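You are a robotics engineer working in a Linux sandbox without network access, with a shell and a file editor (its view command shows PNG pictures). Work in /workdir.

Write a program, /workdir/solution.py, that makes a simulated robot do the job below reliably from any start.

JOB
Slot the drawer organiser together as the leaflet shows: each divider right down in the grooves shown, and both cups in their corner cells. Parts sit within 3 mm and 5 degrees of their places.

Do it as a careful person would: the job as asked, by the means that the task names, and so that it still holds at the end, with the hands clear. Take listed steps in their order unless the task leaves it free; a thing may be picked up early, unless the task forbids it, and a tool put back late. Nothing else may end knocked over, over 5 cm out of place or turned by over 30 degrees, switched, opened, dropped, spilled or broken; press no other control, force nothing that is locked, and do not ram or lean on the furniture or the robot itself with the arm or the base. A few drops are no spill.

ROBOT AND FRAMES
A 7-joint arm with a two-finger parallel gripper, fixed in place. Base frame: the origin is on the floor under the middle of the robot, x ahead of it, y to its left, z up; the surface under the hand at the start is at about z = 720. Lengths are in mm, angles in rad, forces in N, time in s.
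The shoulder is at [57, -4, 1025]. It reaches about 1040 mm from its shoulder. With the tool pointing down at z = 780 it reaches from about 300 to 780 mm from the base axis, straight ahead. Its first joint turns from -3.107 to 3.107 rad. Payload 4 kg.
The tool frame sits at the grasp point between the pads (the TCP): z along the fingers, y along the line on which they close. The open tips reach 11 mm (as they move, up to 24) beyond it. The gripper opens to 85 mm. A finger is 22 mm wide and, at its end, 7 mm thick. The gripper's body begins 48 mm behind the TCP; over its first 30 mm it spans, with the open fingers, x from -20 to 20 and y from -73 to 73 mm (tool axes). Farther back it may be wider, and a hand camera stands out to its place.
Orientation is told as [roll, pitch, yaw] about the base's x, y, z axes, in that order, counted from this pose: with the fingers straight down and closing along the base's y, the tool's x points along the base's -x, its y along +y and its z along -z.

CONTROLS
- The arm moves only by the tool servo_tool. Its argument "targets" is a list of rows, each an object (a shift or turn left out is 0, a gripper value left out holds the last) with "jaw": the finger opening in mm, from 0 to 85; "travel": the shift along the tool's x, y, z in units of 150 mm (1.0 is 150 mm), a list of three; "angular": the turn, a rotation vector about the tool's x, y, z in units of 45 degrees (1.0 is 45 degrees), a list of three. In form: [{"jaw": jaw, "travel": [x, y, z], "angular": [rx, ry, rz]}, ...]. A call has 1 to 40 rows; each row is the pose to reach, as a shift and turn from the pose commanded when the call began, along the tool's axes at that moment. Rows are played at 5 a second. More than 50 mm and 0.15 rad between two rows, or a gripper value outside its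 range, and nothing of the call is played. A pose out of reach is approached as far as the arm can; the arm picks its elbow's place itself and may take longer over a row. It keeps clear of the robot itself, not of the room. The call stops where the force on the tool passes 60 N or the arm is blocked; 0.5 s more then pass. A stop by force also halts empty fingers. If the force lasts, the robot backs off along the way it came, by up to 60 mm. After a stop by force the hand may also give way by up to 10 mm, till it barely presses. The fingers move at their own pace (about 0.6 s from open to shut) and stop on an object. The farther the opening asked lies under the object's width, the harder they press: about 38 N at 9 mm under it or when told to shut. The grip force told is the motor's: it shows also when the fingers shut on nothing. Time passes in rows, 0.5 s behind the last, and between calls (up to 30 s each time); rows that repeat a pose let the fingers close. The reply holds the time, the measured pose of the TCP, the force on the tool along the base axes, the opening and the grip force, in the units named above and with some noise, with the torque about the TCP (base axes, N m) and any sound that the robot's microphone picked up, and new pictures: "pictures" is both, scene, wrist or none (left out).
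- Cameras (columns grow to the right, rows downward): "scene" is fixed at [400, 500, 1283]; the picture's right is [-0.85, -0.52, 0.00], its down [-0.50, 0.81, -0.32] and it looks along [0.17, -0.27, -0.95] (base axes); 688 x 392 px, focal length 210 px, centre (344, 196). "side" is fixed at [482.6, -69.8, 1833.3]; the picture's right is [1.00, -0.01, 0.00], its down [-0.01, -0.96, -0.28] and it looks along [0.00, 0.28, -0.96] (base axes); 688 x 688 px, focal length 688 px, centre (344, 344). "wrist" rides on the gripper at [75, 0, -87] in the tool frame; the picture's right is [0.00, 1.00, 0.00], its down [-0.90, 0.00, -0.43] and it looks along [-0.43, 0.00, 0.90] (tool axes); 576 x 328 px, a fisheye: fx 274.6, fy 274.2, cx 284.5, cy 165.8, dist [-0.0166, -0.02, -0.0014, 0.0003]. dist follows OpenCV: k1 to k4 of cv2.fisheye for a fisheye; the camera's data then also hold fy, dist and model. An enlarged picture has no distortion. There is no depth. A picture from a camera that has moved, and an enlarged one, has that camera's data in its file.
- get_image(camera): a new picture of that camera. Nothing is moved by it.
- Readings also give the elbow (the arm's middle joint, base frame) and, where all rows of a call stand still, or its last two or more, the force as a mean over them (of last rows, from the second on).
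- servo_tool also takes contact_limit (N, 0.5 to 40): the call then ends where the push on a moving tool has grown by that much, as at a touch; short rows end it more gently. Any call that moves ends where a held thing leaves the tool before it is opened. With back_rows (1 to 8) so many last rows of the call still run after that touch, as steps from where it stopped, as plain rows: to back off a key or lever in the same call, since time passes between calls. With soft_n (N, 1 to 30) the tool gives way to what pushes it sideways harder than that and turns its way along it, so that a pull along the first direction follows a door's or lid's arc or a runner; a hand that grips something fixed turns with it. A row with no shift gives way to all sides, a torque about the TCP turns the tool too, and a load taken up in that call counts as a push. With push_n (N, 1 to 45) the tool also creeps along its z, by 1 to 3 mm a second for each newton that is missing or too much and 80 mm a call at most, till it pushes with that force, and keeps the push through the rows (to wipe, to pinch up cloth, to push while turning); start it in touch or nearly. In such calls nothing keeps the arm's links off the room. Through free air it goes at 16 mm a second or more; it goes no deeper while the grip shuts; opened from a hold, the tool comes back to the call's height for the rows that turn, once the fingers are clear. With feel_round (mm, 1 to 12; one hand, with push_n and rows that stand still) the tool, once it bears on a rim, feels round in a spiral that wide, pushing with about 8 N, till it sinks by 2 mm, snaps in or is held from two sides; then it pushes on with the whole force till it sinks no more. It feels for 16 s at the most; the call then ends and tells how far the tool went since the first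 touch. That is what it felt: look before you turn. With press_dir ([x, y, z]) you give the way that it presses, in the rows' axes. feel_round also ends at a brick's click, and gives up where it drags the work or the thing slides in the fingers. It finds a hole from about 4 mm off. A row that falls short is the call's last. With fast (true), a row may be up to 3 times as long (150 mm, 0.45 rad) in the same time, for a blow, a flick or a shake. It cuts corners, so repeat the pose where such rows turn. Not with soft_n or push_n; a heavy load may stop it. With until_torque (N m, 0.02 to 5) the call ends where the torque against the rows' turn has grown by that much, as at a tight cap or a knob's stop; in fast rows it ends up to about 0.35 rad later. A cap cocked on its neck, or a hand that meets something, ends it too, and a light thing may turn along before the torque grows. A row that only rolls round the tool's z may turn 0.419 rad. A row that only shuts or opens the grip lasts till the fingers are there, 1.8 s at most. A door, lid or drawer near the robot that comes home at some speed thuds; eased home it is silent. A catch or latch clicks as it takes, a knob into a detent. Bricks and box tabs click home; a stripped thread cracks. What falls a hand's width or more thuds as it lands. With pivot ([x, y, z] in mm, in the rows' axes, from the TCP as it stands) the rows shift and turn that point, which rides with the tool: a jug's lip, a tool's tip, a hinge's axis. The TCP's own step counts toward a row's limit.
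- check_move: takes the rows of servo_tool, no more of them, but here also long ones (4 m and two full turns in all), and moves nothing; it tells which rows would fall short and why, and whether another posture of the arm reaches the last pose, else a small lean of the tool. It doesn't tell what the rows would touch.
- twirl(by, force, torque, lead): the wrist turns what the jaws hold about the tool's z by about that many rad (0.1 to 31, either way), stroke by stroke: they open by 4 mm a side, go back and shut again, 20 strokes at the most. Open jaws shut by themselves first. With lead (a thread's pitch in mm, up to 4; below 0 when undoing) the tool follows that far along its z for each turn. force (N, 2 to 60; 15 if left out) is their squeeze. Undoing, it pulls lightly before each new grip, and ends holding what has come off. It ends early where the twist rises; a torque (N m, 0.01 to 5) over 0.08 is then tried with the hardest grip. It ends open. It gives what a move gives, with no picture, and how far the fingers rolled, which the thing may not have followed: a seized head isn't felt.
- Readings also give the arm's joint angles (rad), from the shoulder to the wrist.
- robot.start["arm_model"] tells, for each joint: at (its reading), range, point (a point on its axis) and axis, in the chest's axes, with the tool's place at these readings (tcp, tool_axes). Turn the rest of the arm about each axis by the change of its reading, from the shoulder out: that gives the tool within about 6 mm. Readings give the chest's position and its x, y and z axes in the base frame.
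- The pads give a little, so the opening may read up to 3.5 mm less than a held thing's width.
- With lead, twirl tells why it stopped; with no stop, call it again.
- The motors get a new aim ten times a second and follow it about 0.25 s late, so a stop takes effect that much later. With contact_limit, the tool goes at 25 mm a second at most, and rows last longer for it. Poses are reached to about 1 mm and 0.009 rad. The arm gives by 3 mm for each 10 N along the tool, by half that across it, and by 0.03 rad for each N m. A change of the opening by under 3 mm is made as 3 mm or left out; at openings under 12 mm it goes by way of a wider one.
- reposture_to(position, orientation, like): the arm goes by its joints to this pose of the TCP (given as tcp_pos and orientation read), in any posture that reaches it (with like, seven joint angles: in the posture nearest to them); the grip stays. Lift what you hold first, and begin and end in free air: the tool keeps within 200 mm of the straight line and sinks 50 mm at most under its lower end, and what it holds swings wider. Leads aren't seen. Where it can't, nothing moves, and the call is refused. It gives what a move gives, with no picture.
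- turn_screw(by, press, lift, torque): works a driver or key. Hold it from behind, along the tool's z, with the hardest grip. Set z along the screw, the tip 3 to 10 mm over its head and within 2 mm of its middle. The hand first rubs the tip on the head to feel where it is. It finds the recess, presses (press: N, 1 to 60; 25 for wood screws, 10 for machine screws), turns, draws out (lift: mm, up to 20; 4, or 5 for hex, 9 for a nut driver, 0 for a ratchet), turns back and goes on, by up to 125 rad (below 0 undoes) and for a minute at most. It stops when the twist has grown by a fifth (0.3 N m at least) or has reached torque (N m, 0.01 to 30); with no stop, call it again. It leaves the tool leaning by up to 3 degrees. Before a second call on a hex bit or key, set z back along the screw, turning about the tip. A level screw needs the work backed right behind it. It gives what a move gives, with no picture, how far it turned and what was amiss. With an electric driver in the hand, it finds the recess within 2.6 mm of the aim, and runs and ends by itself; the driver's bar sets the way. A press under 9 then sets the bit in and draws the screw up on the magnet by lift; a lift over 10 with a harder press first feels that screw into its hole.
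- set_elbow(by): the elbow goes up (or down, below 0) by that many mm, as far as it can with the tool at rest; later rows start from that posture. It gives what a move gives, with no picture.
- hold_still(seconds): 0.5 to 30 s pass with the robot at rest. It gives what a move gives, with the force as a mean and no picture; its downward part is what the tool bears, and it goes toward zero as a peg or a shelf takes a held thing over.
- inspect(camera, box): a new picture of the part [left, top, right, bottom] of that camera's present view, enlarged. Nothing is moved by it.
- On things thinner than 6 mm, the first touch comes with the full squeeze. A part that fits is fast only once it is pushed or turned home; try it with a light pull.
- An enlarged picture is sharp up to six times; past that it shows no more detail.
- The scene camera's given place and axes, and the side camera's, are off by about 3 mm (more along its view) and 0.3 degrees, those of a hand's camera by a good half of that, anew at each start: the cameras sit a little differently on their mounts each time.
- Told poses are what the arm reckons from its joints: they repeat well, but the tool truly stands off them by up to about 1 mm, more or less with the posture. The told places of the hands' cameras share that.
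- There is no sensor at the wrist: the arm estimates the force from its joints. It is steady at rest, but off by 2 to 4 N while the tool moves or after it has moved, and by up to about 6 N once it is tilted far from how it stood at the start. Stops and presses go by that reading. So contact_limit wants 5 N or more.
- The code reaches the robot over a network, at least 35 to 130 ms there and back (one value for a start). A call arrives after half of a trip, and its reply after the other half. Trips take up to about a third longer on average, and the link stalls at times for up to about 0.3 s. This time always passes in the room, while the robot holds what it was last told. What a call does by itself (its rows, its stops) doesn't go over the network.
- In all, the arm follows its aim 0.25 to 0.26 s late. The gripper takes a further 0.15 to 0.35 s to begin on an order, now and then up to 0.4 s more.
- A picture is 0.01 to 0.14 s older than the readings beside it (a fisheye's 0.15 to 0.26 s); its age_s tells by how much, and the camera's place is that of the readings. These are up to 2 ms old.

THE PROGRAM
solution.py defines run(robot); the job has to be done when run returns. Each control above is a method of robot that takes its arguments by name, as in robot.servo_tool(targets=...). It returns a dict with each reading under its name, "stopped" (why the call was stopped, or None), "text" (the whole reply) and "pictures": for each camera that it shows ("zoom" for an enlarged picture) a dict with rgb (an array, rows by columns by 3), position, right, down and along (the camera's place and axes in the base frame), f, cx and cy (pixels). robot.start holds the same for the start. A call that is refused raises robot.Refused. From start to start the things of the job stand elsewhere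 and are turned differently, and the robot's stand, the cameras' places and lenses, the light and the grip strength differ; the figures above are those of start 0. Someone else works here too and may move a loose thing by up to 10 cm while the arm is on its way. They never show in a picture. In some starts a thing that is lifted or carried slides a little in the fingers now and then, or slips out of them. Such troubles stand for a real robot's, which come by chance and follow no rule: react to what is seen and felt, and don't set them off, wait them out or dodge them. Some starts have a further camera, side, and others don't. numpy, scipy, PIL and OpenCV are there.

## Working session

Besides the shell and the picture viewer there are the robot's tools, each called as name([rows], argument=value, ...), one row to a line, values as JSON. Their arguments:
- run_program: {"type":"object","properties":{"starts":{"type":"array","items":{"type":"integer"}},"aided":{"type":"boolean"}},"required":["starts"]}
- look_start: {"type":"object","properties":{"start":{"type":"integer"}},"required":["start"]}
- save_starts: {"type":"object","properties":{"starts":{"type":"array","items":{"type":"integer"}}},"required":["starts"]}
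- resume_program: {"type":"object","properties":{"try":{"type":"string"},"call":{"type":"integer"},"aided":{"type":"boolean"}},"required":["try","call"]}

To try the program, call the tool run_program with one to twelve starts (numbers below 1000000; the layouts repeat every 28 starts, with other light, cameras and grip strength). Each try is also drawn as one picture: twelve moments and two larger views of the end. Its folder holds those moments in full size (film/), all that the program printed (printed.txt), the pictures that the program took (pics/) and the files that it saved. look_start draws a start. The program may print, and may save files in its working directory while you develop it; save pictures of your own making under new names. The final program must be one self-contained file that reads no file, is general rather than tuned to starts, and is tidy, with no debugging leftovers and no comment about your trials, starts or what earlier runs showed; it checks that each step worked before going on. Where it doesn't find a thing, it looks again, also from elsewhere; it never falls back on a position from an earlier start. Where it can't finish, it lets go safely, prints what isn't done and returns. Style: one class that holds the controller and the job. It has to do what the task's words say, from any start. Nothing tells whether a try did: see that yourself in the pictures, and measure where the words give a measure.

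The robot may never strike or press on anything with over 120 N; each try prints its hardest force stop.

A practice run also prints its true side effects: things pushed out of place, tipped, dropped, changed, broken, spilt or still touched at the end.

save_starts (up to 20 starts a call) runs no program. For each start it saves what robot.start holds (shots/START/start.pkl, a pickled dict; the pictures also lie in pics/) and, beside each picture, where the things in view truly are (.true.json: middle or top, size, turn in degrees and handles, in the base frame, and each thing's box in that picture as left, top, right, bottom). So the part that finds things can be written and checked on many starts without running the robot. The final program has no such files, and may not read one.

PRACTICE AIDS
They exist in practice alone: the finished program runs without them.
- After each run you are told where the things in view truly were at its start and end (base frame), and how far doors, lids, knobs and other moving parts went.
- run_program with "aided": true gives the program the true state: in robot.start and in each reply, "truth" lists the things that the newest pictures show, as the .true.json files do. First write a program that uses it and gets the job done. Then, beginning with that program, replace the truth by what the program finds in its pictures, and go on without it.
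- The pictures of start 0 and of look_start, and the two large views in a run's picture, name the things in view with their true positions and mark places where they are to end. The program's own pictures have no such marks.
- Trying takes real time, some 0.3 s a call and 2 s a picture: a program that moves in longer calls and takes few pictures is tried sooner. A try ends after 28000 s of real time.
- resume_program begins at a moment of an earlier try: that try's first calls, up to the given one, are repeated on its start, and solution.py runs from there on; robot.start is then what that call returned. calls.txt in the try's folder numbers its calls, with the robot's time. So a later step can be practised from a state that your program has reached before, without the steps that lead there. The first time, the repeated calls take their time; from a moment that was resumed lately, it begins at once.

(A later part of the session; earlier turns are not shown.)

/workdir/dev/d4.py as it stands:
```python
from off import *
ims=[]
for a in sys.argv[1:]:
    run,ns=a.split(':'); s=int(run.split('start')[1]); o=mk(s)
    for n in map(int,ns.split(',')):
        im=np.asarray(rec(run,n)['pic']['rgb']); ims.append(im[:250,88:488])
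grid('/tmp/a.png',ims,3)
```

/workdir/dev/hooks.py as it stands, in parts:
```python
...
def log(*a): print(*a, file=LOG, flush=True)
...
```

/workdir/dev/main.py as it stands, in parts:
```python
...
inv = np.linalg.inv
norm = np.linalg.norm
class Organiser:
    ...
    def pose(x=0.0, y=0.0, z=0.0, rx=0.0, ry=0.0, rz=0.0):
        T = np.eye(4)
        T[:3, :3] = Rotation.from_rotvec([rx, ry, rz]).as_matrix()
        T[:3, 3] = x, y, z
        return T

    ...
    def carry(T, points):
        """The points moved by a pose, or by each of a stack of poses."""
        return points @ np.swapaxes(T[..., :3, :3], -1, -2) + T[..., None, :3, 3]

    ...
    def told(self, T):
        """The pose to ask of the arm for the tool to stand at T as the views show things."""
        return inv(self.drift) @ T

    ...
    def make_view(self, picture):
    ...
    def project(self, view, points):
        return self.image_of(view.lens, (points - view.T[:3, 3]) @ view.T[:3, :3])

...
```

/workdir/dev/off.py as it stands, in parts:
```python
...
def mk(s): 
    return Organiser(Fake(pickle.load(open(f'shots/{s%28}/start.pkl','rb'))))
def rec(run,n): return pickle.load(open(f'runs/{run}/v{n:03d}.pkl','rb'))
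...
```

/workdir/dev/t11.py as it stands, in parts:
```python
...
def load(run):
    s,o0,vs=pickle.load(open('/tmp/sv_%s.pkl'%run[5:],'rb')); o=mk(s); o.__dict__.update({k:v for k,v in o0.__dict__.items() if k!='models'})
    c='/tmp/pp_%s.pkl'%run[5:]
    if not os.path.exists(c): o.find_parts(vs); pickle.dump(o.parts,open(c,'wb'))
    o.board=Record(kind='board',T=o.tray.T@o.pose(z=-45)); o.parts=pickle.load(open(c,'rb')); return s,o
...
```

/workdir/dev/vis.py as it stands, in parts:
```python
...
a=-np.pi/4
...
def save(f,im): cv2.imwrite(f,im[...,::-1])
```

run_program(starts=[164,170,171,172,173,174], aided=true)

```text
start 164: the program ran to its end; ended at 3063 s after 914 calls; force stops 0; side effects: none; picture: runs/022_start164/film.png
truly, at the start (base frame, mm): long divider middle [333.0, 206.0, 752.0], turned -45.0 degrees; cross divider middle [267.0, 462.0, 752.0], turned -45.0 degrees; square cup middle [261.0, 616.0, 759.0], turned -148.0 degrees; long divider middle [523.0, 395.0, 752.0], turned -45.0 degrees; cross divider middle [589.0, 139.0, 752.0], turned -45.0 degrees; square cup middle [748.0, 82.0, 759.0], turned -49.0 degrees; short divider middle [272.0, 541.0, 752.0], turned -45.0 degrees; short divider middle [191.0, 460.0, 752.0], turned -45.0 degrees; short divider middle [668.0, 145.0, 752.0], turned -45.0 degrees; short divider middle [587.0, 64.0, 752.0], turned -45.0 degrees; short divider middle [626.0, 25.0, 752.0], turned -45.0 degrees
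truly, at the end (base frame, mm): long divider middle [405.0, 278.0, 757.0], turned -45.0 degrees; cross divider middle [177.0, 424.0, 745.0], turned 45.0 degrees; square cup middle [160.0, 558.0, 768.0], turned 34.0 degrees; long divider middle [452.0, 325.0, 757.0], turned -45.0 degrees; cross divider middle [142.0, 418.0, 752.0], turned 11.0 degrees; square cup middle [577.0, 248.0, 764.0], turned -45.0 degrees; short divider middle [394.0, 430.0, 757.0], turned -45.0 degrees; short divider middle [432.0, 391.0, 757.0], turned -45.0 degrees; short divider middle [471.0, 352.0, 757.0], turned -45.0 degrees; short divider middle [300.0, 336.0, 757.0], turned 135.0 degrees; short divider middle [386.0, 344.0, 757.0], turned -45.0 degrees; orange t-shirt middle [795.0, -121.0, 764.0], its own corners (two of the hem, then the upper outer ends) [[734.0, -193.0, 723.0], [789.0, -101.0, 722.0], [829.0, -269.0, 732.0], [704.0, -127.0, 721.0]], the middle of its top edge [895.0, -66.0, 725.0], 12% lying open; bamboo drawer tray middle [428.0, 301.0, 754.0], turned -45.0 degrees; organiser kit board middle [428.0, 301.0, 732.0], turned -45.0 degrees
truly, parts that move: vice handle turns from 0 (shut) to 4900 (open) degrees: 0 at the start, 0 to 0 on the way, 0 at the end; vice jaw slides from -2 (shut) to 55 (open) mm: -2 at the start, -2 to -2 on the way, -2 at the end
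0) 165
seek short v168 (90 5 -35 up -0.10 0.99 -0.07) q 0.64 52s
seek short v171 (89 5 -35 up 0.03 0.99 0.11) q 0.69 9s
NOPICK ('short', -60, 0) 172
seek short v175 (88 5 -37 up 0.06 -1.00 -0.01) q 0.72 63s
seek short v178 None 8s
seek short v181 (88 6 -37 up -0.01 1.00 -0.07) q 0.77 10s
seek short v184 (87 5 -34 up 0.04 0.99 0.12) q 0.61 9s
NOPICK ('short', -60, 0) 185
seek short v188 (86 6 -36 up -0.07 1.00 -0.03) q 0.64 59s
seek short v191 None 7s
seek short v194 (87 5 -38 up 0.01 1.00 0.02) q 0.67 72s
seek short v197 None 9s
seek short v200 (86 6 -37 up 0.00 1.00 -0.07) q 0.70 65s
seek short v203 None 10s
seek short v206 None 62s
seek short v209 (-342 -84 -25 up -0.01 0.08 1.00) q 0.33 79s
seek short v212 None 10s
seek short v215 None 63s
seek short v218 (90 7 -30 up 0.04 1.00 -0.09) q 0.63 43s
seek short v221 None 10s
seek short v230 (85 6 -34 up 0.00 -0.99 0.14) q 0.70 75s
seek short v233 (86 5 -33 up -0.04 0.99 -0.15) q 0.61 9s
DROP ('short', -115, -66.2) call 688
UNWIND 689 [ 0.2  0.5 -0.   1.7 -0.1  0.8  0.4]
setdown short (278 -122 -42 up 0.00 1.00 -0.00) call 690
seek short v237 (139 -29 11 up 0.04 -0.78 0.63) q 0.59 56s
seek short v240 (111 8 -37 up 0.01 1.00 -0.02) q 0.81 9s
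setdown short (257 -115 -42 up 0.00 -1.00 0.00) call 717
FOLLOW 244 [0.0 0.0 0.0 | 0.0 -0.0 -0.00] 0.24
setdown short (205 -125 -25 up -0.00 -0.00 1.00) call 732
NOINSERT ('cup', 143.1, 66) view 253 call 775
DROP ('cup', 143.1, -66) call 795
UNWIND 796 [ 0.6  0.6 -0.2  1.5  0.1  1.2 -0. ]
seek cup v260 (8 2 -13 up 1.00 -0.01 -0.02) q 0.87 36s
seek cup v263 (7 2 -14 up -1.00 0.01 -0.00) q 0.94 19s
FORGET cup (7 2 -14 up -1.00 0.01 -0.00) view 264 call 812
NOPICK ('cup', 143.1, -66) 264
seek cup v267 (7 2 -14 up 1.00 0.01 0.01) q 0.97 20s
seek cup v270 (7 2 -14 up 1.00 -0.01 0.00) q 0.95 20s
setdown cup (-352 -7 -18 up -0.00 -0.00 1.00) call 840
FORGET cup (-352 -7 -18 up -0.00 -0.00 1.00) view 273 call 844
NOPICK ('cup', 143.1, -66) 273
seek cup v276 (-371 -8 -8 up 0.58 -0.01 0.81) q 0.69 220s
seek cup v279 None 16s
seek cup v282 None 281s
seek cup v285 None 343s
seek cup v288 (-371 -8 -8 up -0.00 -0.58 0.82) q 0.77 14s
seek cup v291 None 15s
seek cup v294 (-371 -8 -9 up -0.58 -0.00 0.82) q 0.82 15s
seek cup v297 None 16s
seek cup v300 None 259s
seek cup v303 None 305s
Stopped: no cup was found.
Not done: the cross part at 50, 0 mm in the tray.
Not done: the cross part at 112, 0 mm in the tray.
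Not done: the cup part at 143, -66 mm in the tray.
placed 8 views 303 real 5063

start 170: the program ran to its end; ended at 1879 s after 496 calls; force stops 0; side effects: none; picture: runs/022_start170/film.png
truly, at the start (base frame, mm): long divider middle [404.0, 276.0, 752.0], turned -45.0 degrees; cross divider middle [337.0, 532.0, 752.0], turned -45.0 degrees; square cup middle [243.0, 704.0, 754.0], turned 91.0 degrees; long divider middle [593.0, 466.0, 752.0], turned -45.0 degrees; cross divider middle [660.0, 210.0, 752.0], turned -45.0 degrees; square cup middle [785.0, 170.0, 759.0], turned -45.0 degrees; short divider middle [343.0, 612.0, 752.0], turned -45.0 degrees; short divider middle [262.0, 530.0, 752.0], turned -45.0 degrees; short divider middle [739.0, 216.0, 752.0], turned -45.0 degrees; short divider middle [658.0, 134.0, 752.0], turned -45.0 degrees; short divider middle [697.0, 95.0, 752.0], turned -45.0 degrees; bamboo drawer tray middle [499.0, 371.0, 754.0], turned -45.0 degrees; organiser kit board middle [499.0, 371.0, 732.0], turned -45.0 degrees
truly, at the end (base frame, mm): long divider middle [477.0, 348.0, 757.0], turned -45.0 degrees; cross divider middle [579.0, 293.0, 757.0], turned -45.0 degrees; square cup middle [242.0, 704.0, 754.0], turned 91.0 degrees; long divider middle [523.0, 395.0, 757.0], turned -45.0 degrees; cross divider middle [535.0, 337.0, 757.0], turned -45.0 degrees; square cup middle [785.0, 170.0, 759.0], turned -45.0 degrees; short divider middle [465.0, 500.0, 757.0], turned -45.0 degrees; short divider middle [504.0, 461.0, 757.0], turned -45.0 degrees; short divider middle [543.0, 422.0, 757.0], turned -45.0 degrees; short divider middle [258.0, 434.0, 752.0], turned -29.0 degrees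; short divider middle [697.0, 95.0, 752.0], turned -45.0 degrees; bamboo drawer tray middle [500.0, 371.0, 754.0], turned -45.0 degrees; organiser kit board middle [499.0, 371.0, 732.0], turned -45.0 degrees
truly, parts that move: vice handle turns from 0 (shut) to 4900 (open) degrees: 0 at the start, 0 to 0 on the way, 0 at the end
DROP ('cross', 112.1, 0) call 87
UNWIND 88 [ 0.7  0.8 -0.5  1.1  0.4  1.3 -0.3]
seek cross v29 (-202 -1 -8 up -0.13 0.92 -0.37) q 0.38 106s
seek cross v32 (-212 1 -32 up -0.00 0.87 0.49) q 0.79 11s
setdown cross (-43 -40 20 up -0.00 0.00 1.00) call 116
DROP ('short', -115, 66.2) call 147
UNWIND 148 [ 0.8  1.  -0.1  0.7  0.1  1.5 -0.1]
seek short v44 (144 -63 7 up 0.59 0.69 -0.41) q 0.57 37s
seek short v47 None 10s
seek short v50 (-161 63 7 up 0.54 -0.04 0.84) q 0.72 68s
seek short v53 (-160 63 7 up 0.56 0.01 -0.83) q 0.52 7s
seek short v56 None 49s
seek short v59 (-161 63 7 up -0.56 0.01 0.83) q 0.83 11s
seek short v62 (-161 63 7 up -0.55 -0.04 -0.83) q 0.54 10s
seek short v65 (-157 62 6 up -0.56 -0.06 0.83) q 0.73 41s
seek short v68 (-161 63 7 up 0.56 0.03 -0.83) q 0.65 11s
setdown short (-235 -132 -25 up -0.00 0.00 1.00) call 224
DROP ('short', -60, 0) call 297
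UNWIND 298 [ 0.1  0.6 -0.4  1.8  0.1  0.5  0.3]
seek short v92 (141 -62 5 up 0.64 0.66 -0.39) q 0.51 50s
seek short v95 (222 -1 -14 up -1.00 -0.01 0.01) q 0.84 5s
FOLLOW 97 [0.0 -0.0 0.0 | 0.0 0.0 0.00] 0.35
setdown short (-249 -124 -25 up -0.00 0.00 -1.00) call 327
setdown short (-262 -117 -25 up -0.00 -0.00 1.00) call 341
setdown short (-257 -119 -25 up 0.00 0.00 1.00) call 353
setdown short (-269 -117 -25 up -0.00 0.00 1.00) call 366
setdown short (-264 -128 -25 up 0.00 -0.00 1.00) call 378
setdown short (-247 -110 -25 up -0.00 0.00 1.00) call 391
setdown short (-225 -128 -25 up 0.00 0.00 1.00) call 404
setdown short (-286 -114 -25 up 0.00 -0.00 1.00) call 417
setdown short (-212 -130 -25 up 0.00 0.00 1.00) call 430
setdown short (-279 -118 -25 up -0.00 0.00 1.00) call 443
setdown short (-217 -121 -25 up -0.00 0.00 1.00) call 456
setdown short (-263 -112 -25 up -0.00 0.00 1.00) call 469
setdown short (-252 -119 -25 up 0.00 0.00 1.00) call 482
Stopped: a short would not go into its place.
setdown short (-215 -127 -25 up 0.00 0.00 1.00) call 495
Not done: the short part at -60, 0 mm in the tray.
Not done: the short part at -115, -66 mm in the tray.
Not done: the cup part at 143, 66 mm in the tray.
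Not done: the cup part at 143, -66 mm in the tray.
placed 7 views 123 real 8354

start 171: the program ran to its end; ended at 1413 s after 372 calls; force stops 0; side effects: none; picture: runs/022_start171/film.png
truly, at the start (base frame, mm): long divider middle [439.0, 241.0, 752.0], turned -45.0 degrees; cross divider middle [373.0, 497.0, 752.0], turned -45.0 degrees; square cup middle [333.0, 637.0, 759.0], turned -79.0 degrees; long divider middle [629.0, 430.0, 752.0], turned -45.0 degrees; cross divider middle [695.0, 175.0, 752.0], turned -45.0 degrees; square cup middle [830.0, 126.0, 759.0], turned -68.0 degrees; short divider middle [378.0, 576.0, 752.0], turned -45.0 degrees; short divider middle [297.0, 495.0, 752.0], turned -45.0 degrees; short divider middle [774.0, 180.0, 752.0], turned -45.0 degrees; short divider middle [693.0, 99.0, 752.0], turned -45.0 degrees; short divider middle [732.0, 60.0, 752.0], turned -45.0 degrees; bamboo drawer tray middle [534.0, 336.0, 754.0], turned -45.0 degrees; organiser kit board middle [534.0, 336.0, 732.0], turned -45.0 degrees
truly, at the end (base frame, mm): long divider middle [512.0, 313.0, 757.0], turned -45.0 degrees; cross divider middle [614.0, 257.0, 757.0], turned -45.0 degrees; square cup middle [333.0, 637.0, 759.0], turned -79.0 degrees; long divider middle [559.0, 359.0, 757.0], turned -45.0 degrees; cross divider middle [571.0, 301.0, 757.0], turned -45.0 degrees; square cup middle [830.0, 126.0, 759.0], turned -68.0 degrees; short divider middle [501.0, 464.0, 757.0], turned -45.0 degrees; short divider middle [540.0, 425.0, 757.0], turned -45.0 degrees; short divider middle [309.0, 397.0, 762.0], turned -49.0 degrees; short divider middle [693.0, 99.0, 752.0], turned -45.0 degrees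; short divider middle [732.0, 60.0, 752.0], turned -45.0 degrees; bamboo drawer tray middle [535.0, 336.0, 754.0], turned -45.0 degrees; organiser kit board middle [534.0, 336.0, 732.0], turned -45.0 degrees
DROP ('cross', 50.2, 0) call 66
UNWIND 67 [0.5 0.9 0.  1.  0.  1.4 0.2]
seek cross v23 (107 1 19 up -0.01 0.00 1.00) q 0.87 98s
seek cross v26 (107 1 19 up -0.01 -0.00 1.00) q 0.81 23s
DROP ('short', -5, 66.2) call 174
UNWIND 175 [ 0.5  0.7 -0.1  1.4  0.   0.7  0.2]
seek short v54 (17 77 12 up 0.80 0.08 0.59) q 0.66 44s
seek short v57 (29 67 -8 up -0.08 0.06 0.99) q 0.61 16s
setdown short (-299 -122 -25 up 0.00 -0.00 1.00) call 203
setdown short (-241 -122 -25 up 0.00 0.00 1.00) call 216
setdown short (-314 -124 -25 up -0.00 0.00 1.00) call 229
FOLLOW 65 [-0.0 0.0 0.0 | 0.0 -0.0 0.00] 0.32
setdown short (-329 -123 -25 up -0.00 -0.00 1.00) call 242
setdown short (-243 -110 -25 up -0.00 0.00 1.00) call 255
setdown short (-243 -122 -25 up -0.00 0.00 1.00) call 268
setdown short (-204 -121 -25 up 0.00 0.00 1.00) call 281
setdown short (-249 -113 -25 up -0.00 0.00 1.00) call 294
setdown short (-274 -126 -25 up 0.00 0.00 1.00) call 307
setdown short (-265 -119 -25 up -0.00 0.00 1.00) call 319
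setdown short (-249 -125 -25 up -0.00 0.00 1.00) call 332
setdown short (-287 -115 -25 up 0.00 0.00 1.00) call 345
setdown short (-317 -119 -25 up 0.00 0.00 1.00) call 358
Stopped: a short would not go into its place.
setdown short (-204 -128 -25 up -0.00 0.00 1.00) call 371
Not done: the short part at -5, 66 mm in the tray.
Not done: the short part at -60, 0 mm in the tray.
Not done: the short part at -115, -66 mm in the tray.
Not done: the cup part at 143, 66 mm in the tray.
Not done: the cup part at 143, -66 mm in the tray.
placed 6 views 85 real 7679

start 172: the program ran to its end; ended at 1593 s after 452 calls; force stops 0; side effects: none; picture: runs/022_start172/film.png
truly, at the start (base frame, mm): long divider middle [439.0, 241.0, 752.0], turned -45.0 degrees; cross divider middle [373.0, 497.0, 752.0], turned -45.0 degrees; square cup middle [349.0, 632.0, 759.0], turned 180.0 degrees; long divider middle [629.0, 430.0, 752.0], turned -45.0 degrees; cross divider middle [695.0, 175.0, 752.0], turned -45.0 degrees; square cup middle [860.0, 126.0, 759.0], turned -123.0 degrees; short divider middle [378.0, 576.0, 752.0], turned -45.0 degrees; short divider middle [297.0, 495.0, 752.0], turned -45.0 degrees; short divider middle [774.0, 180.0, 752.0], turned -45.0 degrees; short divider middle [693.0, 99.0, 752.0], turned -45.0 degrees; short divider middle [732.0, 60.0, 752.0], turned -45.0 degrees; bamboo drawer tray middle [534.0, 336.0, 754.0], turned -45.0 degrees; organiser kit board middle [534.0, 336.0, 732.0], turned -45.0 degrees
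truly, at the end (base frame, mm): long divider middle [510.0, 313.0, 757.0], turned -45.0 degrees; cross divider middle [613.0, 258.0, 757.0], turned -45.0 degrees; square cup middle [350.0, 632.0, 759.0], turned 180.0 degrees; long divider middle [557.0, 360.0, 757.0], turned -45.0 degrees; cross divider middle [569.0, 302.0, 757.0], turned -45.0 degrees; square cup middle [860.0, 126.0, 759.0], turned -123.0 degrees; short divider middle [500.0, 465.0, 757.0], turned -45.0 degrees; short divider middle [539.0, 426.0, 757.0], turned 135.0 degrees; short divider middle [578.0, 387.0, 757.0], turned -45.0 degrees; short divider middle [242.0, 447.0, 752.0], turned 150.0 degrees; short divider middle [732.0, 60.0, 752.0], turned -45.0 degrees; bamboo drawer tray middle [534.0, 337.0, 754.0], turned -45.0 degrees; organiser kit board middle [534.0, 336.0, 732.0], turned -45.0 degrees
truly, parts that move: vice handle turns from 0 (shut) to 4900 (open) degrees: 0 at the start, 0 to 0 on the way, 0 at the end
DROP ('long', 0, -33) call 24
UNWIND 25 [ 1.   0.8  0.8  1.3 -0.6  1.3 -1. ]
seek long v11 (-0 -48 20 up -0.00 0.01 1.00) q 0.75 12s
seek long v14 (-0 -48 20 up -0.00 0.00 1.00) q 0.74 19s
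DROP ('short', -60, 66.2) call 154
UNWIND 155 [ 0.9  1.   0.5  0.8 -0.4  1.5  0.2]
seek short v48 (-102 -4 -30 up 0.13 0.96 0.26) q 0.37 37s
seek short v51 (-102 -3 -38 up -0.01 1.00 0.01) q 0.66 7s
setdown short (-260 -124 -42 up -0.00 1.00 0.00) call 182
setdown short (-212 -125 -25 up -0.00 -0.00 1.00) call 197
DROP ('short', -60, 0) call 251
UNWIND 252 [ 0.4  0.6 -0.4  1.6  0.3  0.7 -0.1]
seek short v71 (29 -34 4 up -0.02 1.00 -0.05) q 0.79 57s
seek short v74 (29 -34 3 up -0.00 1.00 0.01) q 0.82 7s
setdown short (-312 -98 -25 up -0.00 0.00 -1.00) call 281
setdown short (-206 -122 -25 up -0.00 -0.00 1.00) call 296
setdown short (-203 -127 -25 up -0.00 0.00 1.00) call 308
setdown short (-252 -120 -25 up 0.00 -0.00 1.00) call 321
setdown short (-300 -127 -25 up 0.00 0.00 1.00) call 334
setdown short (-319 -122 -25 up -0.00 -0.00 1.00) call 347
setdown short (-279 -121 -25 up -0.00 0.00 1.00) call 360
setdown short (-285 -130 -25 up -0.00 -0.00 1.00) call 373
setdown short (-325 -126 -25 up -0.00 -0.00 1.00) call 386
setdown short (-229 -130 -25 up 0.00 0.00 1.00) call 399
setdown short (-327 -115 -25 up -0.00 0.00 1.00) call 412
setdown short (-216 -124 -25 up -0.00 -0.00 1.00) call 425
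setdown short (-296 -102 -25 up -0.00 -0.00 1.00) call 438
Stopped: a short would not go into its place.
setdown short (-286 -129 -25 up -0.00 0.00 1.00) call 451
Not done: the short part at -60, 0 mm in the tray.
Not done: the short part at -115, -66 mm in the tray.
Not done: the cup part at 143, 66 mm in the tray.
Not done: the cup part at 143, -66 mm in the tray.
placed 7 views 102 real 8101

start 173: the program ran to its end; ended at 2045 s after 668 calls; force stops 0; side effects: none; picture: runs/022_start173/film.png
truly, at the start (base frame, mm): long divider middle [404.0, 276.0, 752.0], turned -45.0 degrees; cross divider middle [337.0, 532.0, 752.0], turned -45.0 degrees; square cup middle [313.0, 672.0, 759.0], turned -51.0 degrees; long divider middle [593.0, 466.0, 752.0], turned -45.0 degrees; cross divider middle [660.0, 210.0, 752.0], turned -45.0 degrees; square cup middle [818.0, 152.0, 759.0], turned -72.0 degrees; short divider middle [343.0, 612.0, 752.0], turned -45.0 degrees; short divider middle [262.0, 530.0, 752.0], turned -45.0 degrees; short divider middle [739.0, 216.0, 752.0], turned -45.0 degrees; short divider middle [658.0, 134.0, 752.0], turned -45.0 degrees; short divider middle [697.0, 95.0, 752.0], turned -45.0 degrees
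truly, at the end (base frame, mm): long divider middle [476.0, 348.0, 757.0], turned -45.0 degrees; cross divider middle [189.0, 502.0, 752.0], turned -150.0 degrees; square cup middle [314.0, 673.0, 759.0], turned -51.0 degrees; long divider middle [523.0, 395.0, 757.0], turned -45.0 degrees; cross divider middle [535.0, 336.0, 757.0], turned -45.0 degrees; square cup middle [818.0, 152.0, 759.0], turned -72.0 degrees; short divider middle [465.0, 500.0, 757.0], turned -45.0 degrees; short divider middle [504.0, 461.0, 757.0], turned -45.0 degrees; short divider middle [543.0, 422.0, 757.0], turned -45.0 degrees; short divider middle [575.0, 122.0, 752.0], turned 108.0 degrees; short divider middle [697.0, 95.0, 752.0], turned -45.0 degrees; bamboo drawer tray middle [500.0, 371.0, 754.0], turned -45.0 degrees; organiser kit board middle [499.0, 371.0, 732.0], turned -45.0 degrees; orange t-shirt middle [866.0, -50.0, 764.0], its own corners (two of the hem, then the upper outer ends) [[805.0, -122.0, 723.0], [860.0, -30.0, 722.0], [900.0, -198.0, 732.0], [775.0, -57.0, 721.0]], the middle of its top edge [966.0, 5.0, 725.0], 12% lying open
truly, parts that move: vice handle turns from 0 (shut) to 4900 (open) degrees: 0 at the start, 0 to 0 on the way, 0 at the end
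ll 250
SLID 78 short 0.63 4.0
NOINSERT ('short', -5, 66.2) view 78 call 268
SLID 83 short 0.63 5.8
NOINSERT ('short', -5, 66.2) view 83 call 283
SLID 90 short 0.57 5.4
NOINSERT ('short', -5, 66.2) view 90 call 301
SLID 95 short 0.66 5.2
NOINSERT ('short', -5, 66.2) view 95 call 316
SLID 100 short 0.60 4.4
NOINSERT ('short', -5, 66.2) view 100 call 331
DROP ('short', -60, 0) call 376
UNWIND 377 [ 0.1  0.6 -0.6  1.7  0.4  0.6 -0.1]
seek short v116 (-7 -41 21 up 0.49 -0.33 0.81) q 0.58 73s
seek short v119 None 11s
seek short v122 None 83s
seek short v125 None 74s
seek short v128 (1 4 8 up -0.17 -0.79 0.59) q 0.55 25s
seek short v131 None 15s
seek short v134 None 37s
seek short v137 (-11 74 23 up -0.00 0.29 -0.96) q 0.14 65s
seek short v140 None 14s
seek short v143 (165 54 33 up -0.68 -0.15 -0.72) q 0.56 80s
seek short v146 (139 -55 -16 up -0.76 -0.65 -0.00) q 0.85 12s
NOPICK ('short', -60, 0) 147
drag False (139 -55 -18 up -0.76 -0.65 0.00) -> (139 -55 -18 up -0.76 -0.65 0.00) call 457
NEIGHBOUR call 457
UNWIND 457 [-0.4  0.9 -1.   2.1  2.1  0.4 -1.4]
setdown cross (-312 -126 -25 up -0.00 -0.00 1.00) call 473
FORGET short (139 -55 -18 up -0.76 -0.65 0.00) view 149 call 473
NOPICK ('short', -60, 0) 149
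seek short v152 (139 -55 -16 up -0.74 -0.67 -0.03) q 0.86 13s
seek short v155 (139 -55 -15 up 0.76 0.65 -0.00) q 0.73 15s
NOPICK ('short', -60, 0) 156
UNWIND 496 [ 0.3  0.7  0.1  2.2  0.9 -0.6 -0.4]
seek short v159 (138 -58 -17 up 0.71 0.71 0.00) q 0.89 13s
seek short v162 (137 -58 -17 up -0.72 0.70 0.00) q 0.83 15s
setdown short (-344 -77 -42 up -0.00 -1.00 0.00) call 527
setdown short (-309 4 -25 up -0.00 0.00 1.00) call 543
setdown short (252 -128 -25 up -0.00 -0.00 1.00) call 559
setdown short (298 -130 -25 up -0.00 -0.00 1.00) call 572
setdown short (-307 -86 -25 up -0.00 0.00 1.00) call 586
setdown short (265 -122 -25 up -0.00 -0.00 1.00) call 600
setdown short (246 -116 -25 up -0.00 -0.00 1.00) call 613
setdown short (-313 -75 -25 up -0.00 0.00 1.00) call 627
setdown short (215 -118 -25 up -0.00 -0.00 1.00) call 641
setdown short (222 -131 -25 up -0.00 -0.00 1.00) call 654
setdown short (230 -124 -25 up 0.00 -0.00 1.00) call 667
Stopped: a short would not go into its place.
Not done: the cross part at 112, 0 mm in the tray.
Not done: the short part at -60, 0 mm in the tray.
Not done: the short part at -115, -66 mm in the tray.
Not done: the cup part at 143, 66 mm in the tray.
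Not done: the cup part at 143, -66 mm in the tray.
placed 6 views 184 real 7681

start 174: the program ran to its end; ended at 1075 s after 432 calls; force stops 0; side effects: none; picture: runs/022_start174/film.png
truly, at the start (base frame, mm): long divider middle [474.0, 135.0, 752.0], turned -45.0 degrees; cross divider middle [408.0, 391.0, 752.0], turned -45.0 degrees; square cup middle [355.0, 554.0, 759.0], turned 26.0 degrees; long divider middle [664.0, 325.0, 752.0], turned -45.0 degrees; cross divider middle [730.0, 69.0, 752.0], turned -45.0 degrees; square cup middle [933.0, -4.0, 752.0], turned 126.0 degrees; short divider middle [414.0, 470.0, 752.0], turned -45.0 degrees; short divider middle [332.0, 389.0, 752.0], turned -45.0 degrees; short divider middle [810.0, 74.0, 752.0], turned -45.0 degrees; short divider middle [728.0, -7.0, 752.0], turned -45.0 degrees; short divider middle [767.0, -46.0, 752.0], turned -45.0 degrees
truly, at the end (base frame, mm): long divider middle [546.0, 206.0, 757.0], turned -45.0 degrees; cross divider middle [649.0, 150.0, 757.0], turned 135.0 degrees; square cup middle [355.0, 554.0, 759.0], turned 26.0 degrees; long divider middle [593.0, 253.0, 757.0], turned -45.0 degrees; cross divider middle [605.0, 195.0, 757.0], turned -45.0 degrees; square cup middle [934.0, -4.0, 752.0], turned 126.0 degrees; short divider middle [536.0, 358.0, 757.0], turned -45.0 degrees; short divider middle [574.0, 319.0, 757.0], turned -45.0 degrees; short divider middle [810.0, 74.0, 752.0], turned -45.0 degrees; short divider middle [728.0, -7.0, 752.0], turned -45.0 degrees; short divider middle [767.0, -46.0, 752.0], turned -45.0 degrees; bamboo drawer tray middle [570.0, 230.0, 754.0], turned -45.0 degrees; orange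 t-shirt middle [936.0, -191.0, 764.0], its own corners (two of the hem, then the upper outer ends) [[876.0, -263.0, 723.0], [931.0, -171.0, 722.0], [970.0, -339.0, 732.0], [846.0, -198.0, 721.0]], the middle of its top edge [1037.0, -136.0, 725.0], 12% lying open; organiser kit board middle [569.0, 230.0, 732.0], turned -45.0 degrees
truly, parts that move: vice handle turns from 0 (shut) to 4900 (open) degrees: 0 at the start, 0 to 0 on the way, 0 at the end
0.71 5s
FORGET short (280 60 -25 up 0.01 0.01 1.00) view 93 call 273
NOPICK ('short', -5, 66.2) 93
seek short v96 (280 60 -26 up -0.02 0.00 -1.00) q 0.79 6s
seek short v99 (280 60 -26 up -0.00 -0.00 -1.00) q 0.70 6s
FORGET short (280 60 -26 up -0.00 0.00 1.00) view 100 call 289
NOPICK ('short', -5, 66.2) 100
seek short v103 (279 60 -26 up -0.00 -0.01 1.00) q 0.78 4s
seek short v106 (280 60 -26 up -0.01 -0.01 1.00) q 0.78 5s
FORGET short (280 60 -26 up -0.01 -0.01 1.00) view 107 call 305
NOPICK ('short', -5, 66.2) 107
seek short v110 (280 61 -26 up -0.00 -0.01 1.00) q 0.78 7s
seek short v113 (280 60 -26 up -0.00 0.01 -1.00) q 0.73 5s
FORGET short (280 60 -26 up -0.00 -0.01 1.00) view 114 call 321
NOPICK ('short', -5, 66.2) 114
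seek short v117 (280 60 -26 up -0.01 -0.01 1.00) q 0.81 7s
seek short v120 (280 60 -25 up -0.01 0.01 -1.00) q 0.80 7s
FORGET short (280 60 -25 up -0.01 -0.01 1.00) view 121 call 337
NOPICK ('short', -5, 66.2) 121
seek short v124 (279 60 -26 up -0.01 -0.00 1.00) q 0.81 6s
FOLLOW 125 [0.0 0.0 0.0 | -0.0 0.0 -0.00] 0.54
seek short v127 (280 60 -24 up -0.01 -0.00 -1.00) q 0.68 7s
FORGET short (280 60 -24 up -0.01 0.00 1.00) view 128 call 353
NOPICK ('short', -5, 66.2) 128
seek short v131 (280 60 -25 up 0.01 -0.00 -1.00) q 0.79 7s
seek short v134 (280 60 -26 up -0.03 -0.01 1.00) q 0.75 7s
FORGET short (280 60 -26 up -0.03 -0.01 1.00) view 135 call 369
NOPICK ('short', -5, 66.2) 135
seek short v138 (279 61 -26 up -0.01 -0.01 1.00) q 0.78 7s
seek short v141 (280 60 -25 up 0.01 0.00 1.00) q 0.78 7s
FORGET short (280 60 -25 up 0.01 0.00 1.00) view 142 call 385
NOPICK ('short', -5, 66.2) 142
seek short v145 (280 60 -25 up -0.01 0.00 -1.00) q 0.79 7s
seek short v148 (280 60 -25 up 0.01 0.01 1.00) q 0.75 5s
FORGET short (280 60 -25 up 0.01 0.01 1.00) view 149 call 401
NOPICK ('short', -5, 66.2) 149
seek short v152 (280 60 -26 up -0.01 -0.01 1.00) q 0.82 7s
seek short v155 (280 60 -25 up -0.01 -0.01 1.00) q 0.79 6s
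FORGET short (280 60 -25 up -0.01 -0.01 1.00) view 156 call 417
NOPICK ('short', -5, 66.2) 156
seek short v159 (280 60 -26 up 0.00 0.00 1.00) q 0.77 6s
seek short v162 (280 60 -26 up -0.01 -0.01 1.00) q 0.71 7s
Stopped: a short would not go into its place.
Not done: the short part at -5, 66 mm in the tray.
Not done: the short part at -60, 0 mm in the tray.
Not done: the short part at -115, -66 mm in the tray.
Not done: the cup part at 143, 66 mm in the tray.
Not done: the cup part at 143, -66 mm in the tray.
placed 6 views 162 real 877
```

```bash
cd /workdir; export OMP_NUM_THREADS=1 OPENBLAS_NUM_THREADS=1; grep -A14 "^seek short v99" runs/022_start174/log.txt | cut -c1-200; python3 dev/d4.py 022_start174:100,107,99 022_start170:51,52,53 022_start164:172,277,279 022_start173:78,83,147
```

```text
seek short v99 (280 60 -26 up -0.00 -0.00 -1.00) q 0.70 6s
pick ('short', -5, 66.2, 1.5707963267948966) call 287
  view 100 call 289 tool [279.2 52.0 40.7 | 15.9 15.6 -88.68] trayq 0.72/355 drift [1.1 -0.9 -0.3 | 0.0 0.0 0.00]
    refine short False q 0.42/96 col 0.91 [279.7 60.1 -5.6 | 0.3 -0.0 -89.68] 
FORGET short (280 60 -26 up -0.00 0.00 1.00) view 100 call 289
  picked False 19.1 [-3.9 0.4 4.5 | -0.0 -19.9 0.01]
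NOPICK ('short', -5, 66.2) 100
  view 101 call 292 tool [265.4 -17.0 187.6 | 5.0 -4.4 -0.08] trayq 0.93/481 drift [0.9 0.6 0.1 | -0.0 0.0 -0.06]
  view 102 call 294 tool [254.3 30.0 186.2 | 13.5 1.2 -89.42] trayq 0.66/1003 drift [0.7 -0.3 -0.8 | 0.1 0.0 -0.05]
  view 103 call 296 tool [264.7 -17.1 189.0 | -6.9 -8.0 179.53] trayq 0.62/859 drift [-0.2 -0.3 -0.3 | 0.0 -0.0 -0.02]
seek short v103 (279 60 -26 up -0.00 -0.01 1.00) q 0.78 4s
  view 104 call 299 tool [272.5 -6.8 108.4 | 3.8 -3.4 0.05] trayq 0.55/396 drift [0.7 0.6 -0.4 | -0.0 0.0 -0.04]
  view 105 call 301 tool [266.7 45.2 108.7 | 11.4 0.9 -89.47] trayq 0.63/741 drift [1.0 -0.2 -0.9 | 0.1 0.0 0.02]
  view 106 call 303 tool [272.7 -7.1 109.6 | -5.4 -6.1 179.53] trayq 0.53/449 drift [0.1 -0.4 -0.6 | 0.0 -0.0 0.01]
seek short v106 (280 60 -26 up -0.01 -0.01 1.00) q 0.78 5s
```

View /tmp/a.png

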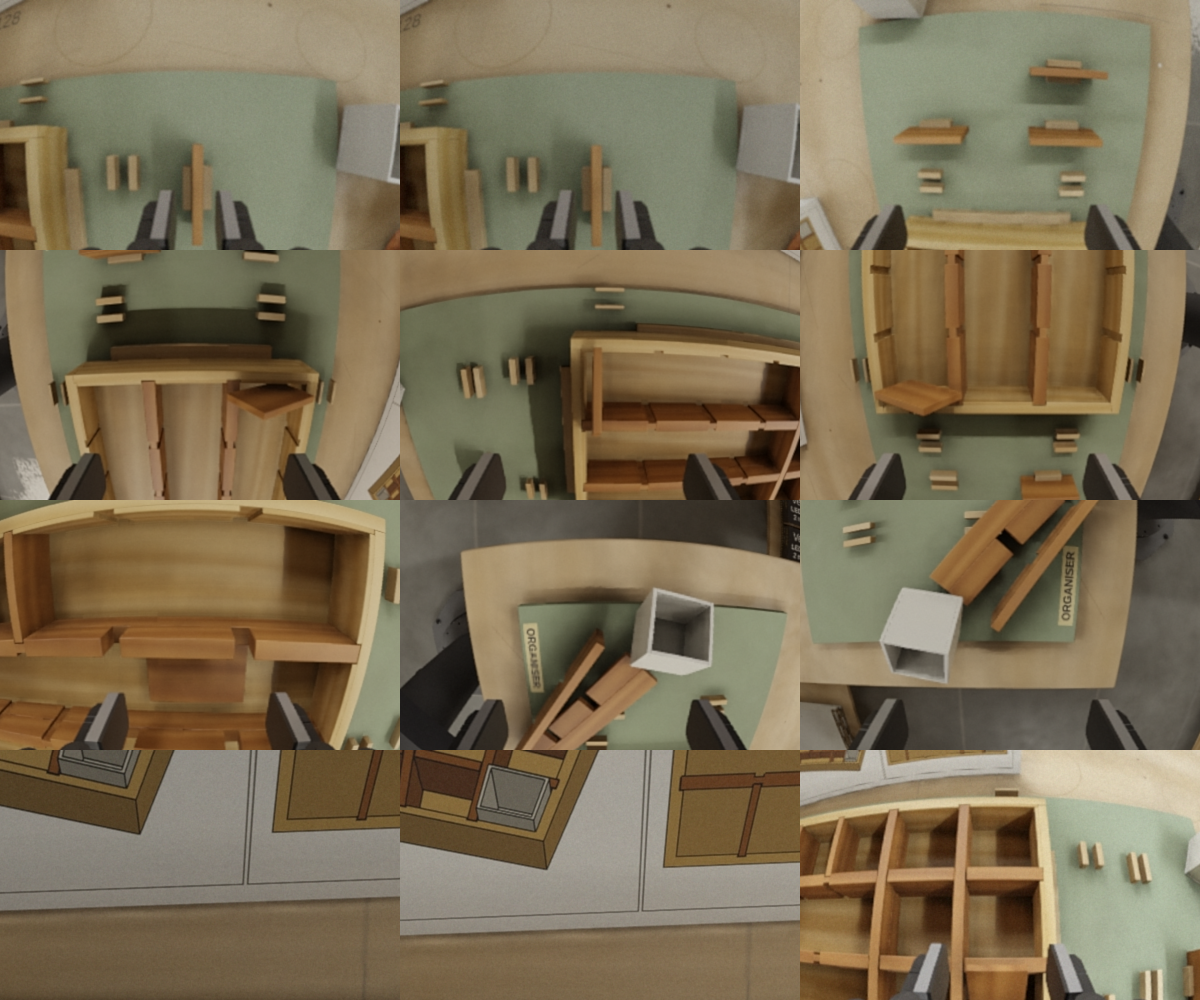

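```bash
cd /workdir; awk '/^seek short v171/,/^seek short v175/' runs/022_start164/log.txt | cut -c1-170 | head -14; grep -n "drag\|NEIGH" runs/022_start164/printed.txt | head; awk '/view 76 call/,/view 96 call/' runs/022_start173/log.txt | grep -v "^    play.*None F" | cut -c1-170 | head -50; cat dev/z1.py
```

```text
seek short v171 (89 5 -35 up 0.03 0.99 0.11) q 0.69 9s
pick ('short', -60, 0, 1.5707963267948966) call 518
    plan short (89 5 -35 up 0.03 0.99 0.11) cost 17.3 left 2 w 60 tilt 2 5s
  view 172 call 520 tool [90.9 5.5 23.9 | -0.4 2.1 -89.46] trayq 0.81/505 drift [0.2 0.2 0.2 | 0.0 -0.0 -0.04]
    refine short True q 0.64/54 col 0.96 [89.0 24.0 -32.6 | -0.4 -118.6 -132.62] 
    plan short (89 4 -35 up 0.03 0.99 0.11) cost 17.3 left 2 w 60 tilt 2 5s
    play 522 11 {'contact_limit': 10} stop: None F [0.4, -1.8, 2.2] gap 67.2 err [0.1 0.3 -0.5 | 0.3 0.0 -0.21] q 
    play 523 3 {} stop: None F [-0.2, -0.9, 6.2] gap 50.4 err [1.0 1.2 -3.1 | -0.3 0.2 -0.10] q [ 0.5  0.8 -0.   1.7  0.   0.6  0.3]
FORGET short (91 4 -35 up 0.02 0.99 0.11) view 172 call 523
    play 524 3 {} stop: None F [0.4, -0.8, 0.6] gap 67.2 err [0.9 1.3 -2.7 | -0.3 0.2 -0.10] q [ 0.5  0.8 -0.   1.7  0.   0.6  0.3]
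    play 525 6 {} stop: None F [-0.6, -0.4, 0.7] gap 67.2 err [-0.2 -1.2 2.4 | 0.5 -0.2 0.01] q [ 0.4  0.8 -0.1  1.7  0.   0.7  0.3]
  picked False 67.2 [17.4 0.0 18.8 | -65.7 -65.7 71.50]
NOPICK ('short', -60, 0) 172
  view 173 call 528 tool [90.6 -56.0 189.9 | 0.3 -0.0 0.10] trayq 0.83/762 drift [-0.4 -0.6 -0.2 | 0.0 -0.0 -0.01]
25:drag False (81 2 -22 up -0.50 -0.87 0.01) -> (81 2 -22 up -0.50 -0.87 0.01) call 328
26:NEIGHBOUR call 328
42:drag False (84 1 -27 up 0.30 0.95 0.10) -> (84 1 -27 up 0.30 0.95 0.10) call 420
43:NEIGHBOUR call 420
from off import *
run=sys.argv[1]; ims=[]
for n in map(int,sys.argv[2:]):
    d=rec(run,n); im=cv2.resize(np.asarray(d['pic']['rgb'])[:, 170:410],None,fx=.7,fy=.7,interpolation=cv2.INTER_AREA); cv2.putText(im,str(n),(3,14),0,.5,(255,255,255)); ims.append(im)
grid('v/a.png',ims,min(len(ims),8))
```

```bash
cd /workdir; export OMP_NUM_THREADS=1 OPENBLAS_NUM_THREADS=1; grep -n "SLID" runs/022_start173/log.txt | head -3; n=$(grep -n "SLID 78" runs/022_start173/log.txt | cut -d: -f1); sed -n "$((n-12)),$((n+32))p" runs/022_start173/log.txt | grep -v "^    play.*None F" | cut -c1-150; python3 dev/z1.py 022_start173 78 81 83 86 88 90 93 95
```

```text
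196:SLID 66 short 0.56 4.7
208:SLID 71 short 0.54 5.1
223:SLID 78 short 0.63 4.0
  view 72 call 253 tool [-175.9 -9.5 91.2 | 18.5 18.6 -88.64] trayq 0.93/866 drift [-0.7 -0.6 -0.3 | 0.0 -0.1 -0.02]
    play 255 13 {'contact_limit': 8} stop: stopped in row 11: the force on the tool F [-1.4, 0.9, 3.9] gap 6.0 err [5.0 0.3 -11.3 | 0.2 0.2 0.04] q 
  view 73 call 259 tool [-175.3 -9.5 44.9 | 19.0 18.3 -88.50] trayq 0.88/565 drift [-0.3 -0.6 -0.1 | 0.0 -0.0 -0.02]
    fit_held 74 q 0.92 shift -0.1
  regripped [7.1 0.0 8.4 | -0.0 -23.8 -0.00]
insert ('short', -5, 66.2, 1.5707963267948966) call 261
  view 75 call 264 tool [-4.3 62.8 78.0 | 12.0 11.9 -89.71] trayq 0.80/967 drift [-0.5 -0.6 0.1 | 0.1 -0.0 -0.09]
    fit_held 76 q 0.85 shift 0.8
    hold True change [0.8 -0.0 -0.0 | 0.0 0.0 0.00] now [7.8 0.0 8.7 | 0.0 -23.8 -0.00]
  view 77 call 267 tool [-4.8 62.7 55.0 | 11.9 11.9 -89.25] trayq 0.82/971 drift [-0.3 -0.5 -0.1 | 0.1 -0.0 -0.06]
    fit_held 78 q 0.63 shift 4.0
    hold False change [0.0 -0.0 0.0 | -0.0 -0.0 -0.00] now [7.8 0.0 8.7 | 0.0 -23.8 -0.00]
SLID 78 short 0.63 4.0
NOINSERT ('short', -5, 66.2) view 78 call 268
REGRIP ('short', -5, 66.2) call 268 [7.8 0.0 8.7 | 0.0 -23.8 -0.00]
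  view 79 call 271 tool [-176.2 -9.3 90.4 | 18.6 18.8 -88.65] trayq 0.89/870 drift [-0.7 -0.6 -0.5 | -0.0 -0.1 -0.02]
    play 273 13 {'contact_limit': 8} stop: stopped in row 11: the force on the tool F [-1.0, -0.2, 1.4] gap 6.0 err [4.9 -0.1 -10.6 | 0.1 -0.1 0.05] q
  view 80 call 277 tool [-175.5 -9.1 44.9 | 18.9 18.6 -88.66] trayq 0.89/559 drift [-0.5 -0.6 -0.3 | 0.0 -0.1 -0.03]
    fit_held 81 q 1.00 shift -0.0
  regripped [7.3 -0.0 8.7 | -0.0 -23.8 0.00]
insert ('short', -5, 66.2, 1.5707963267948966) call 279
  view 82 call 282 tool [-4.3 62.9 78.2 | 11.9 12.3 -89.35] trayq 0.80/947 drift [-0.2 -0.4 -0.1 | 0.1 -0.0 -0.07]
    fit_held 83 q 0.63 shift 5.8
    hold False change [0.0 0.0 0.0 | 0.0 0.0 0.00] now [7.3 -0.0 8.7 | -0.0 -23.8 0.00]
SLID 83 short 0.63 5.8
NOINSERT ('short', -5, 66.2) view 83 call 283
REGRIP ('short', -5, 66.2) call 283 [7.3 -0.0 8.7 | -0.0 -23.8 0.00]
  view 84 call 286 tool [-175.5 -8.8 90.5 | 18.8 18.6 -88.57] trayq 0.92/865 drift [-0.5 -0.6 -0.2 | 0.0 -0.0 -0.01]
    play 288 13 {'contact_limit': 8} stop: stopped in row 11: the force on the tool F [-0.8, 0.6, 1.8] gap 6.0 err [4.5 -1.1 -10.8 | -0.1 0.0 -0.10] q
  view 85 call 292 tool [-174.9 -9.3 45.0 | 18.3 18.9 -88.68] trayq 0.86/550 drift [-0.4 -0.7 -0.1 | 0.0 -0.0 -0.02]
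    fit_held 86 q 0.98 shift -0.1
  regripped [6.9 0.0 8.6 | -0.0 -23.7 -0.00]
insert ('short', -5, 66.2, 1.5707963267948966) call 294
  view 87 call 297 tool [-4.4 63.0 79.4 | 12.2 11.7 -89.73] trayq 0.77/962 drift [-0.1 -0.5 0.0 | 0.1 -0.0 -0.07]
    fit_held 88 q 0.57 shift 1.0
    hold True change [1.0 -0.2 -0.0 | 0.0 0.0 -0.00] now [7.8 0.2 8.9 | -0.0 -23.7 0.00]
  view 89 call 300 tool [-4.7 62.2 56.0 | 12.1 11.7 -89.25] trayq 0.82/977 drift [-0.3 -0.4 0.1 | 0.1 -0.0 -0.08]
    fit_held 90 q 0.57 shift 5.4
    hold False change [-0.0 0.0 0.0 | 0.0 -0.0 0.00] now [7.8 0.2 8.9 | -0.0 -23.7 0.00]
SLID 90 short 0.57 5.4
NOINSERT ('short', -5, 66.2) view 90 call 301
REGRIP ('short', -5, 66.2) call 301 [7.8 0.2 8.9 | -0.0 -23.7 0.00]
  view 91 call 304 tool [-176.0 -9.6 88.9 | 18.7 18.6 -88.58] trayq 0.90/866 drift [-0.4 -0.5 -0.3 | 0.0 -0.0 -0.03]
    play 306 13 {'contact_limit': 8} stop: stopped in row 12: the force on the tool F [-0.7, 0.5, 3.5] gap 6.0 err [5.2 -0.4 -10.3 | -0.1 -0.0 -0.02] 
```

View /workdir/v/a.png

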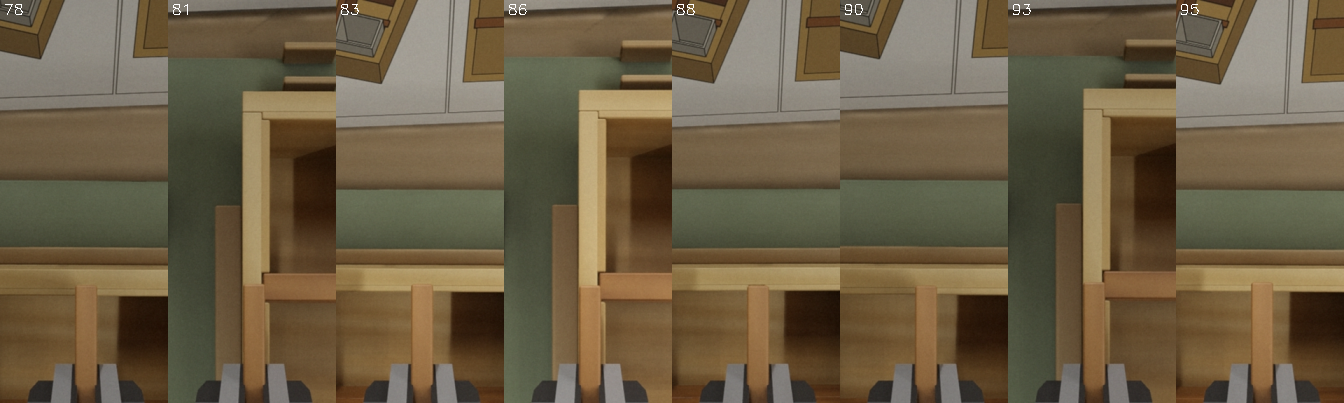

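```bash
cd /workdir; export OMP_NUM_THREADS=1 OPENBLAS_NUM_THREADS=1; cat > dev/z12.py <<'EOF'
from off import *
import os,re
o=mk(0); out=[]
for run in sorted(glob.glob('runs/01[678]*')+glob.glob('runs/02[1-9]*')):
    run=os.path.basename(run); log=open(f'runs/{run}/log.txt').read()
    for m in re.finditer(r'fit_held (\d+) q ([\d.]+) shift (-?[\d.]+)',log):
        n=int(m[1]); d=rec(run,n)
        if d['held'].kind=='long' or 'drift' not in d: continue
        o.tray=d['tray']; o.hold=d['hold']; o.mount_error=d['mount']; o.mounts=d['mounts']
        v=o.make_view(d['pic']); p=d['held']
        turn = Rotation.from_rotvec(np.array(o.mounts)[:, 3:]).mean().as_rotvec()
        tool = v.told @ inv(o.pose(*np.mean(o.mounts, axis=0)[:3], *turn)); v.T=v.told@o.mount_error; p.T=tool@o.hold
        end, shifts = np.sign(o.hold[0, 0]), np.arange(-17, 15, 0.1)
        strip = np.stack(np.meshgrid(end * (o.SIZE[p.kind][0] / 2 + shifts), np.linspace(-1.5, 1.5, 31), 0), axis=-1)
        px = o.project(v, o.carry(p.T, strip[:, :, 0])).astype(np.float32)
        prof=cv2.remap(v.sharp, px, None, cv2.INTER_LINEAR, borderMode=cv2.BORDER_REPLICATE).mean(0)
        out.append((run,n,p.kind,float(m[2]),float(m[3])*end,prof))
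pickle.dump(out,open('dev/profiles.pkl','wb')); print(len(out))
EOF
time python3 dev/z12.py; cat > dev/z13.py <<'EOF'
import pickle,numpy as np
from scipy.ndimage import gaussian_filter1d as G
P=pickle.load(open('dev/profiles.pkl','rb')); shifts=np.arange(-17,15,.1)
def det(prof,w,th):
    p=np.log(prof+10); m=p.mean(1,keepdims=True); p=m+w*(p-m)
    step=np.linalg.norm(G(p,1.5,0,order=1)-G(p,6,0,order=1),axis=1)
    first=np.argmax(np.r_[step[:-1]>th,True]); return shifts[first+step[first:first+10].argmax()],step
if __name__=='__main__':
  for w in (1,2,3,4,5):
    for th in (.02,.028,.036):
        s=np.array([det(p[5],w,th)[0] for p in P]); print(w,th,(s<-1.7).sum(),(s>1.7).sum(),end=' | ')
    print()
EOF
python3 dev/z13.py
```

```text
619
1 0.02 18 22 | 1 0.028 18 29 | 1 0.036 18 44 | 
2 0.02 18 20 | 2 0.028 18 27 | 2 0.036 18 31 | 
3 0.02 24 20 | 3 0.028 18 23 | 3 0.036 18 30 | 
4 0.02 50 19 | 4 0.028 17 20 | 4 0.036 17 25 | 
5 0.02 83 16 | 5 0.028 30 20 | 5 0.036 17 20 | 
real	0m20.555s
user	0m18.582s
sys	0m0.897s
```

```bash
cd /workdir; export OMP_NUM_THREADS=1 OPENBLAS_NUM_THREADS=1; cat > dev/z14.py <<'EOF'
from z13 import *
from vis import save
import cv2
rows=[]
for p in P:
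    s=[det(p[5],w,th)[0] for w,th in ((1,.028),(3,.02),(4,.028),(2.5,.02))]
    if max(map(abs,s))>1.7:
        im=cv2.resize(np.clip(p[5]*1.2,0,255).astype(np.uint8)[None],(640,14),interpolation=cv2.INTER_NEAREST); im[:3,340]=255; im[-1]=0
        t=np.zeros((14,330,3),np.uint8); cv2.putText(t,'%s %s %d %s '%(p[0][1:3],p[0][-3:],p[1],p[2][0])+' '.join('%.1f'%x for x in s),(0,11),0,.42,(255,255,255))
        rows.append(np.hstack([t,im]))
save('/tmp/a.png',np.vstack(rows))
EOF
python3 dev/z14.py
```

```text
(no output)
```

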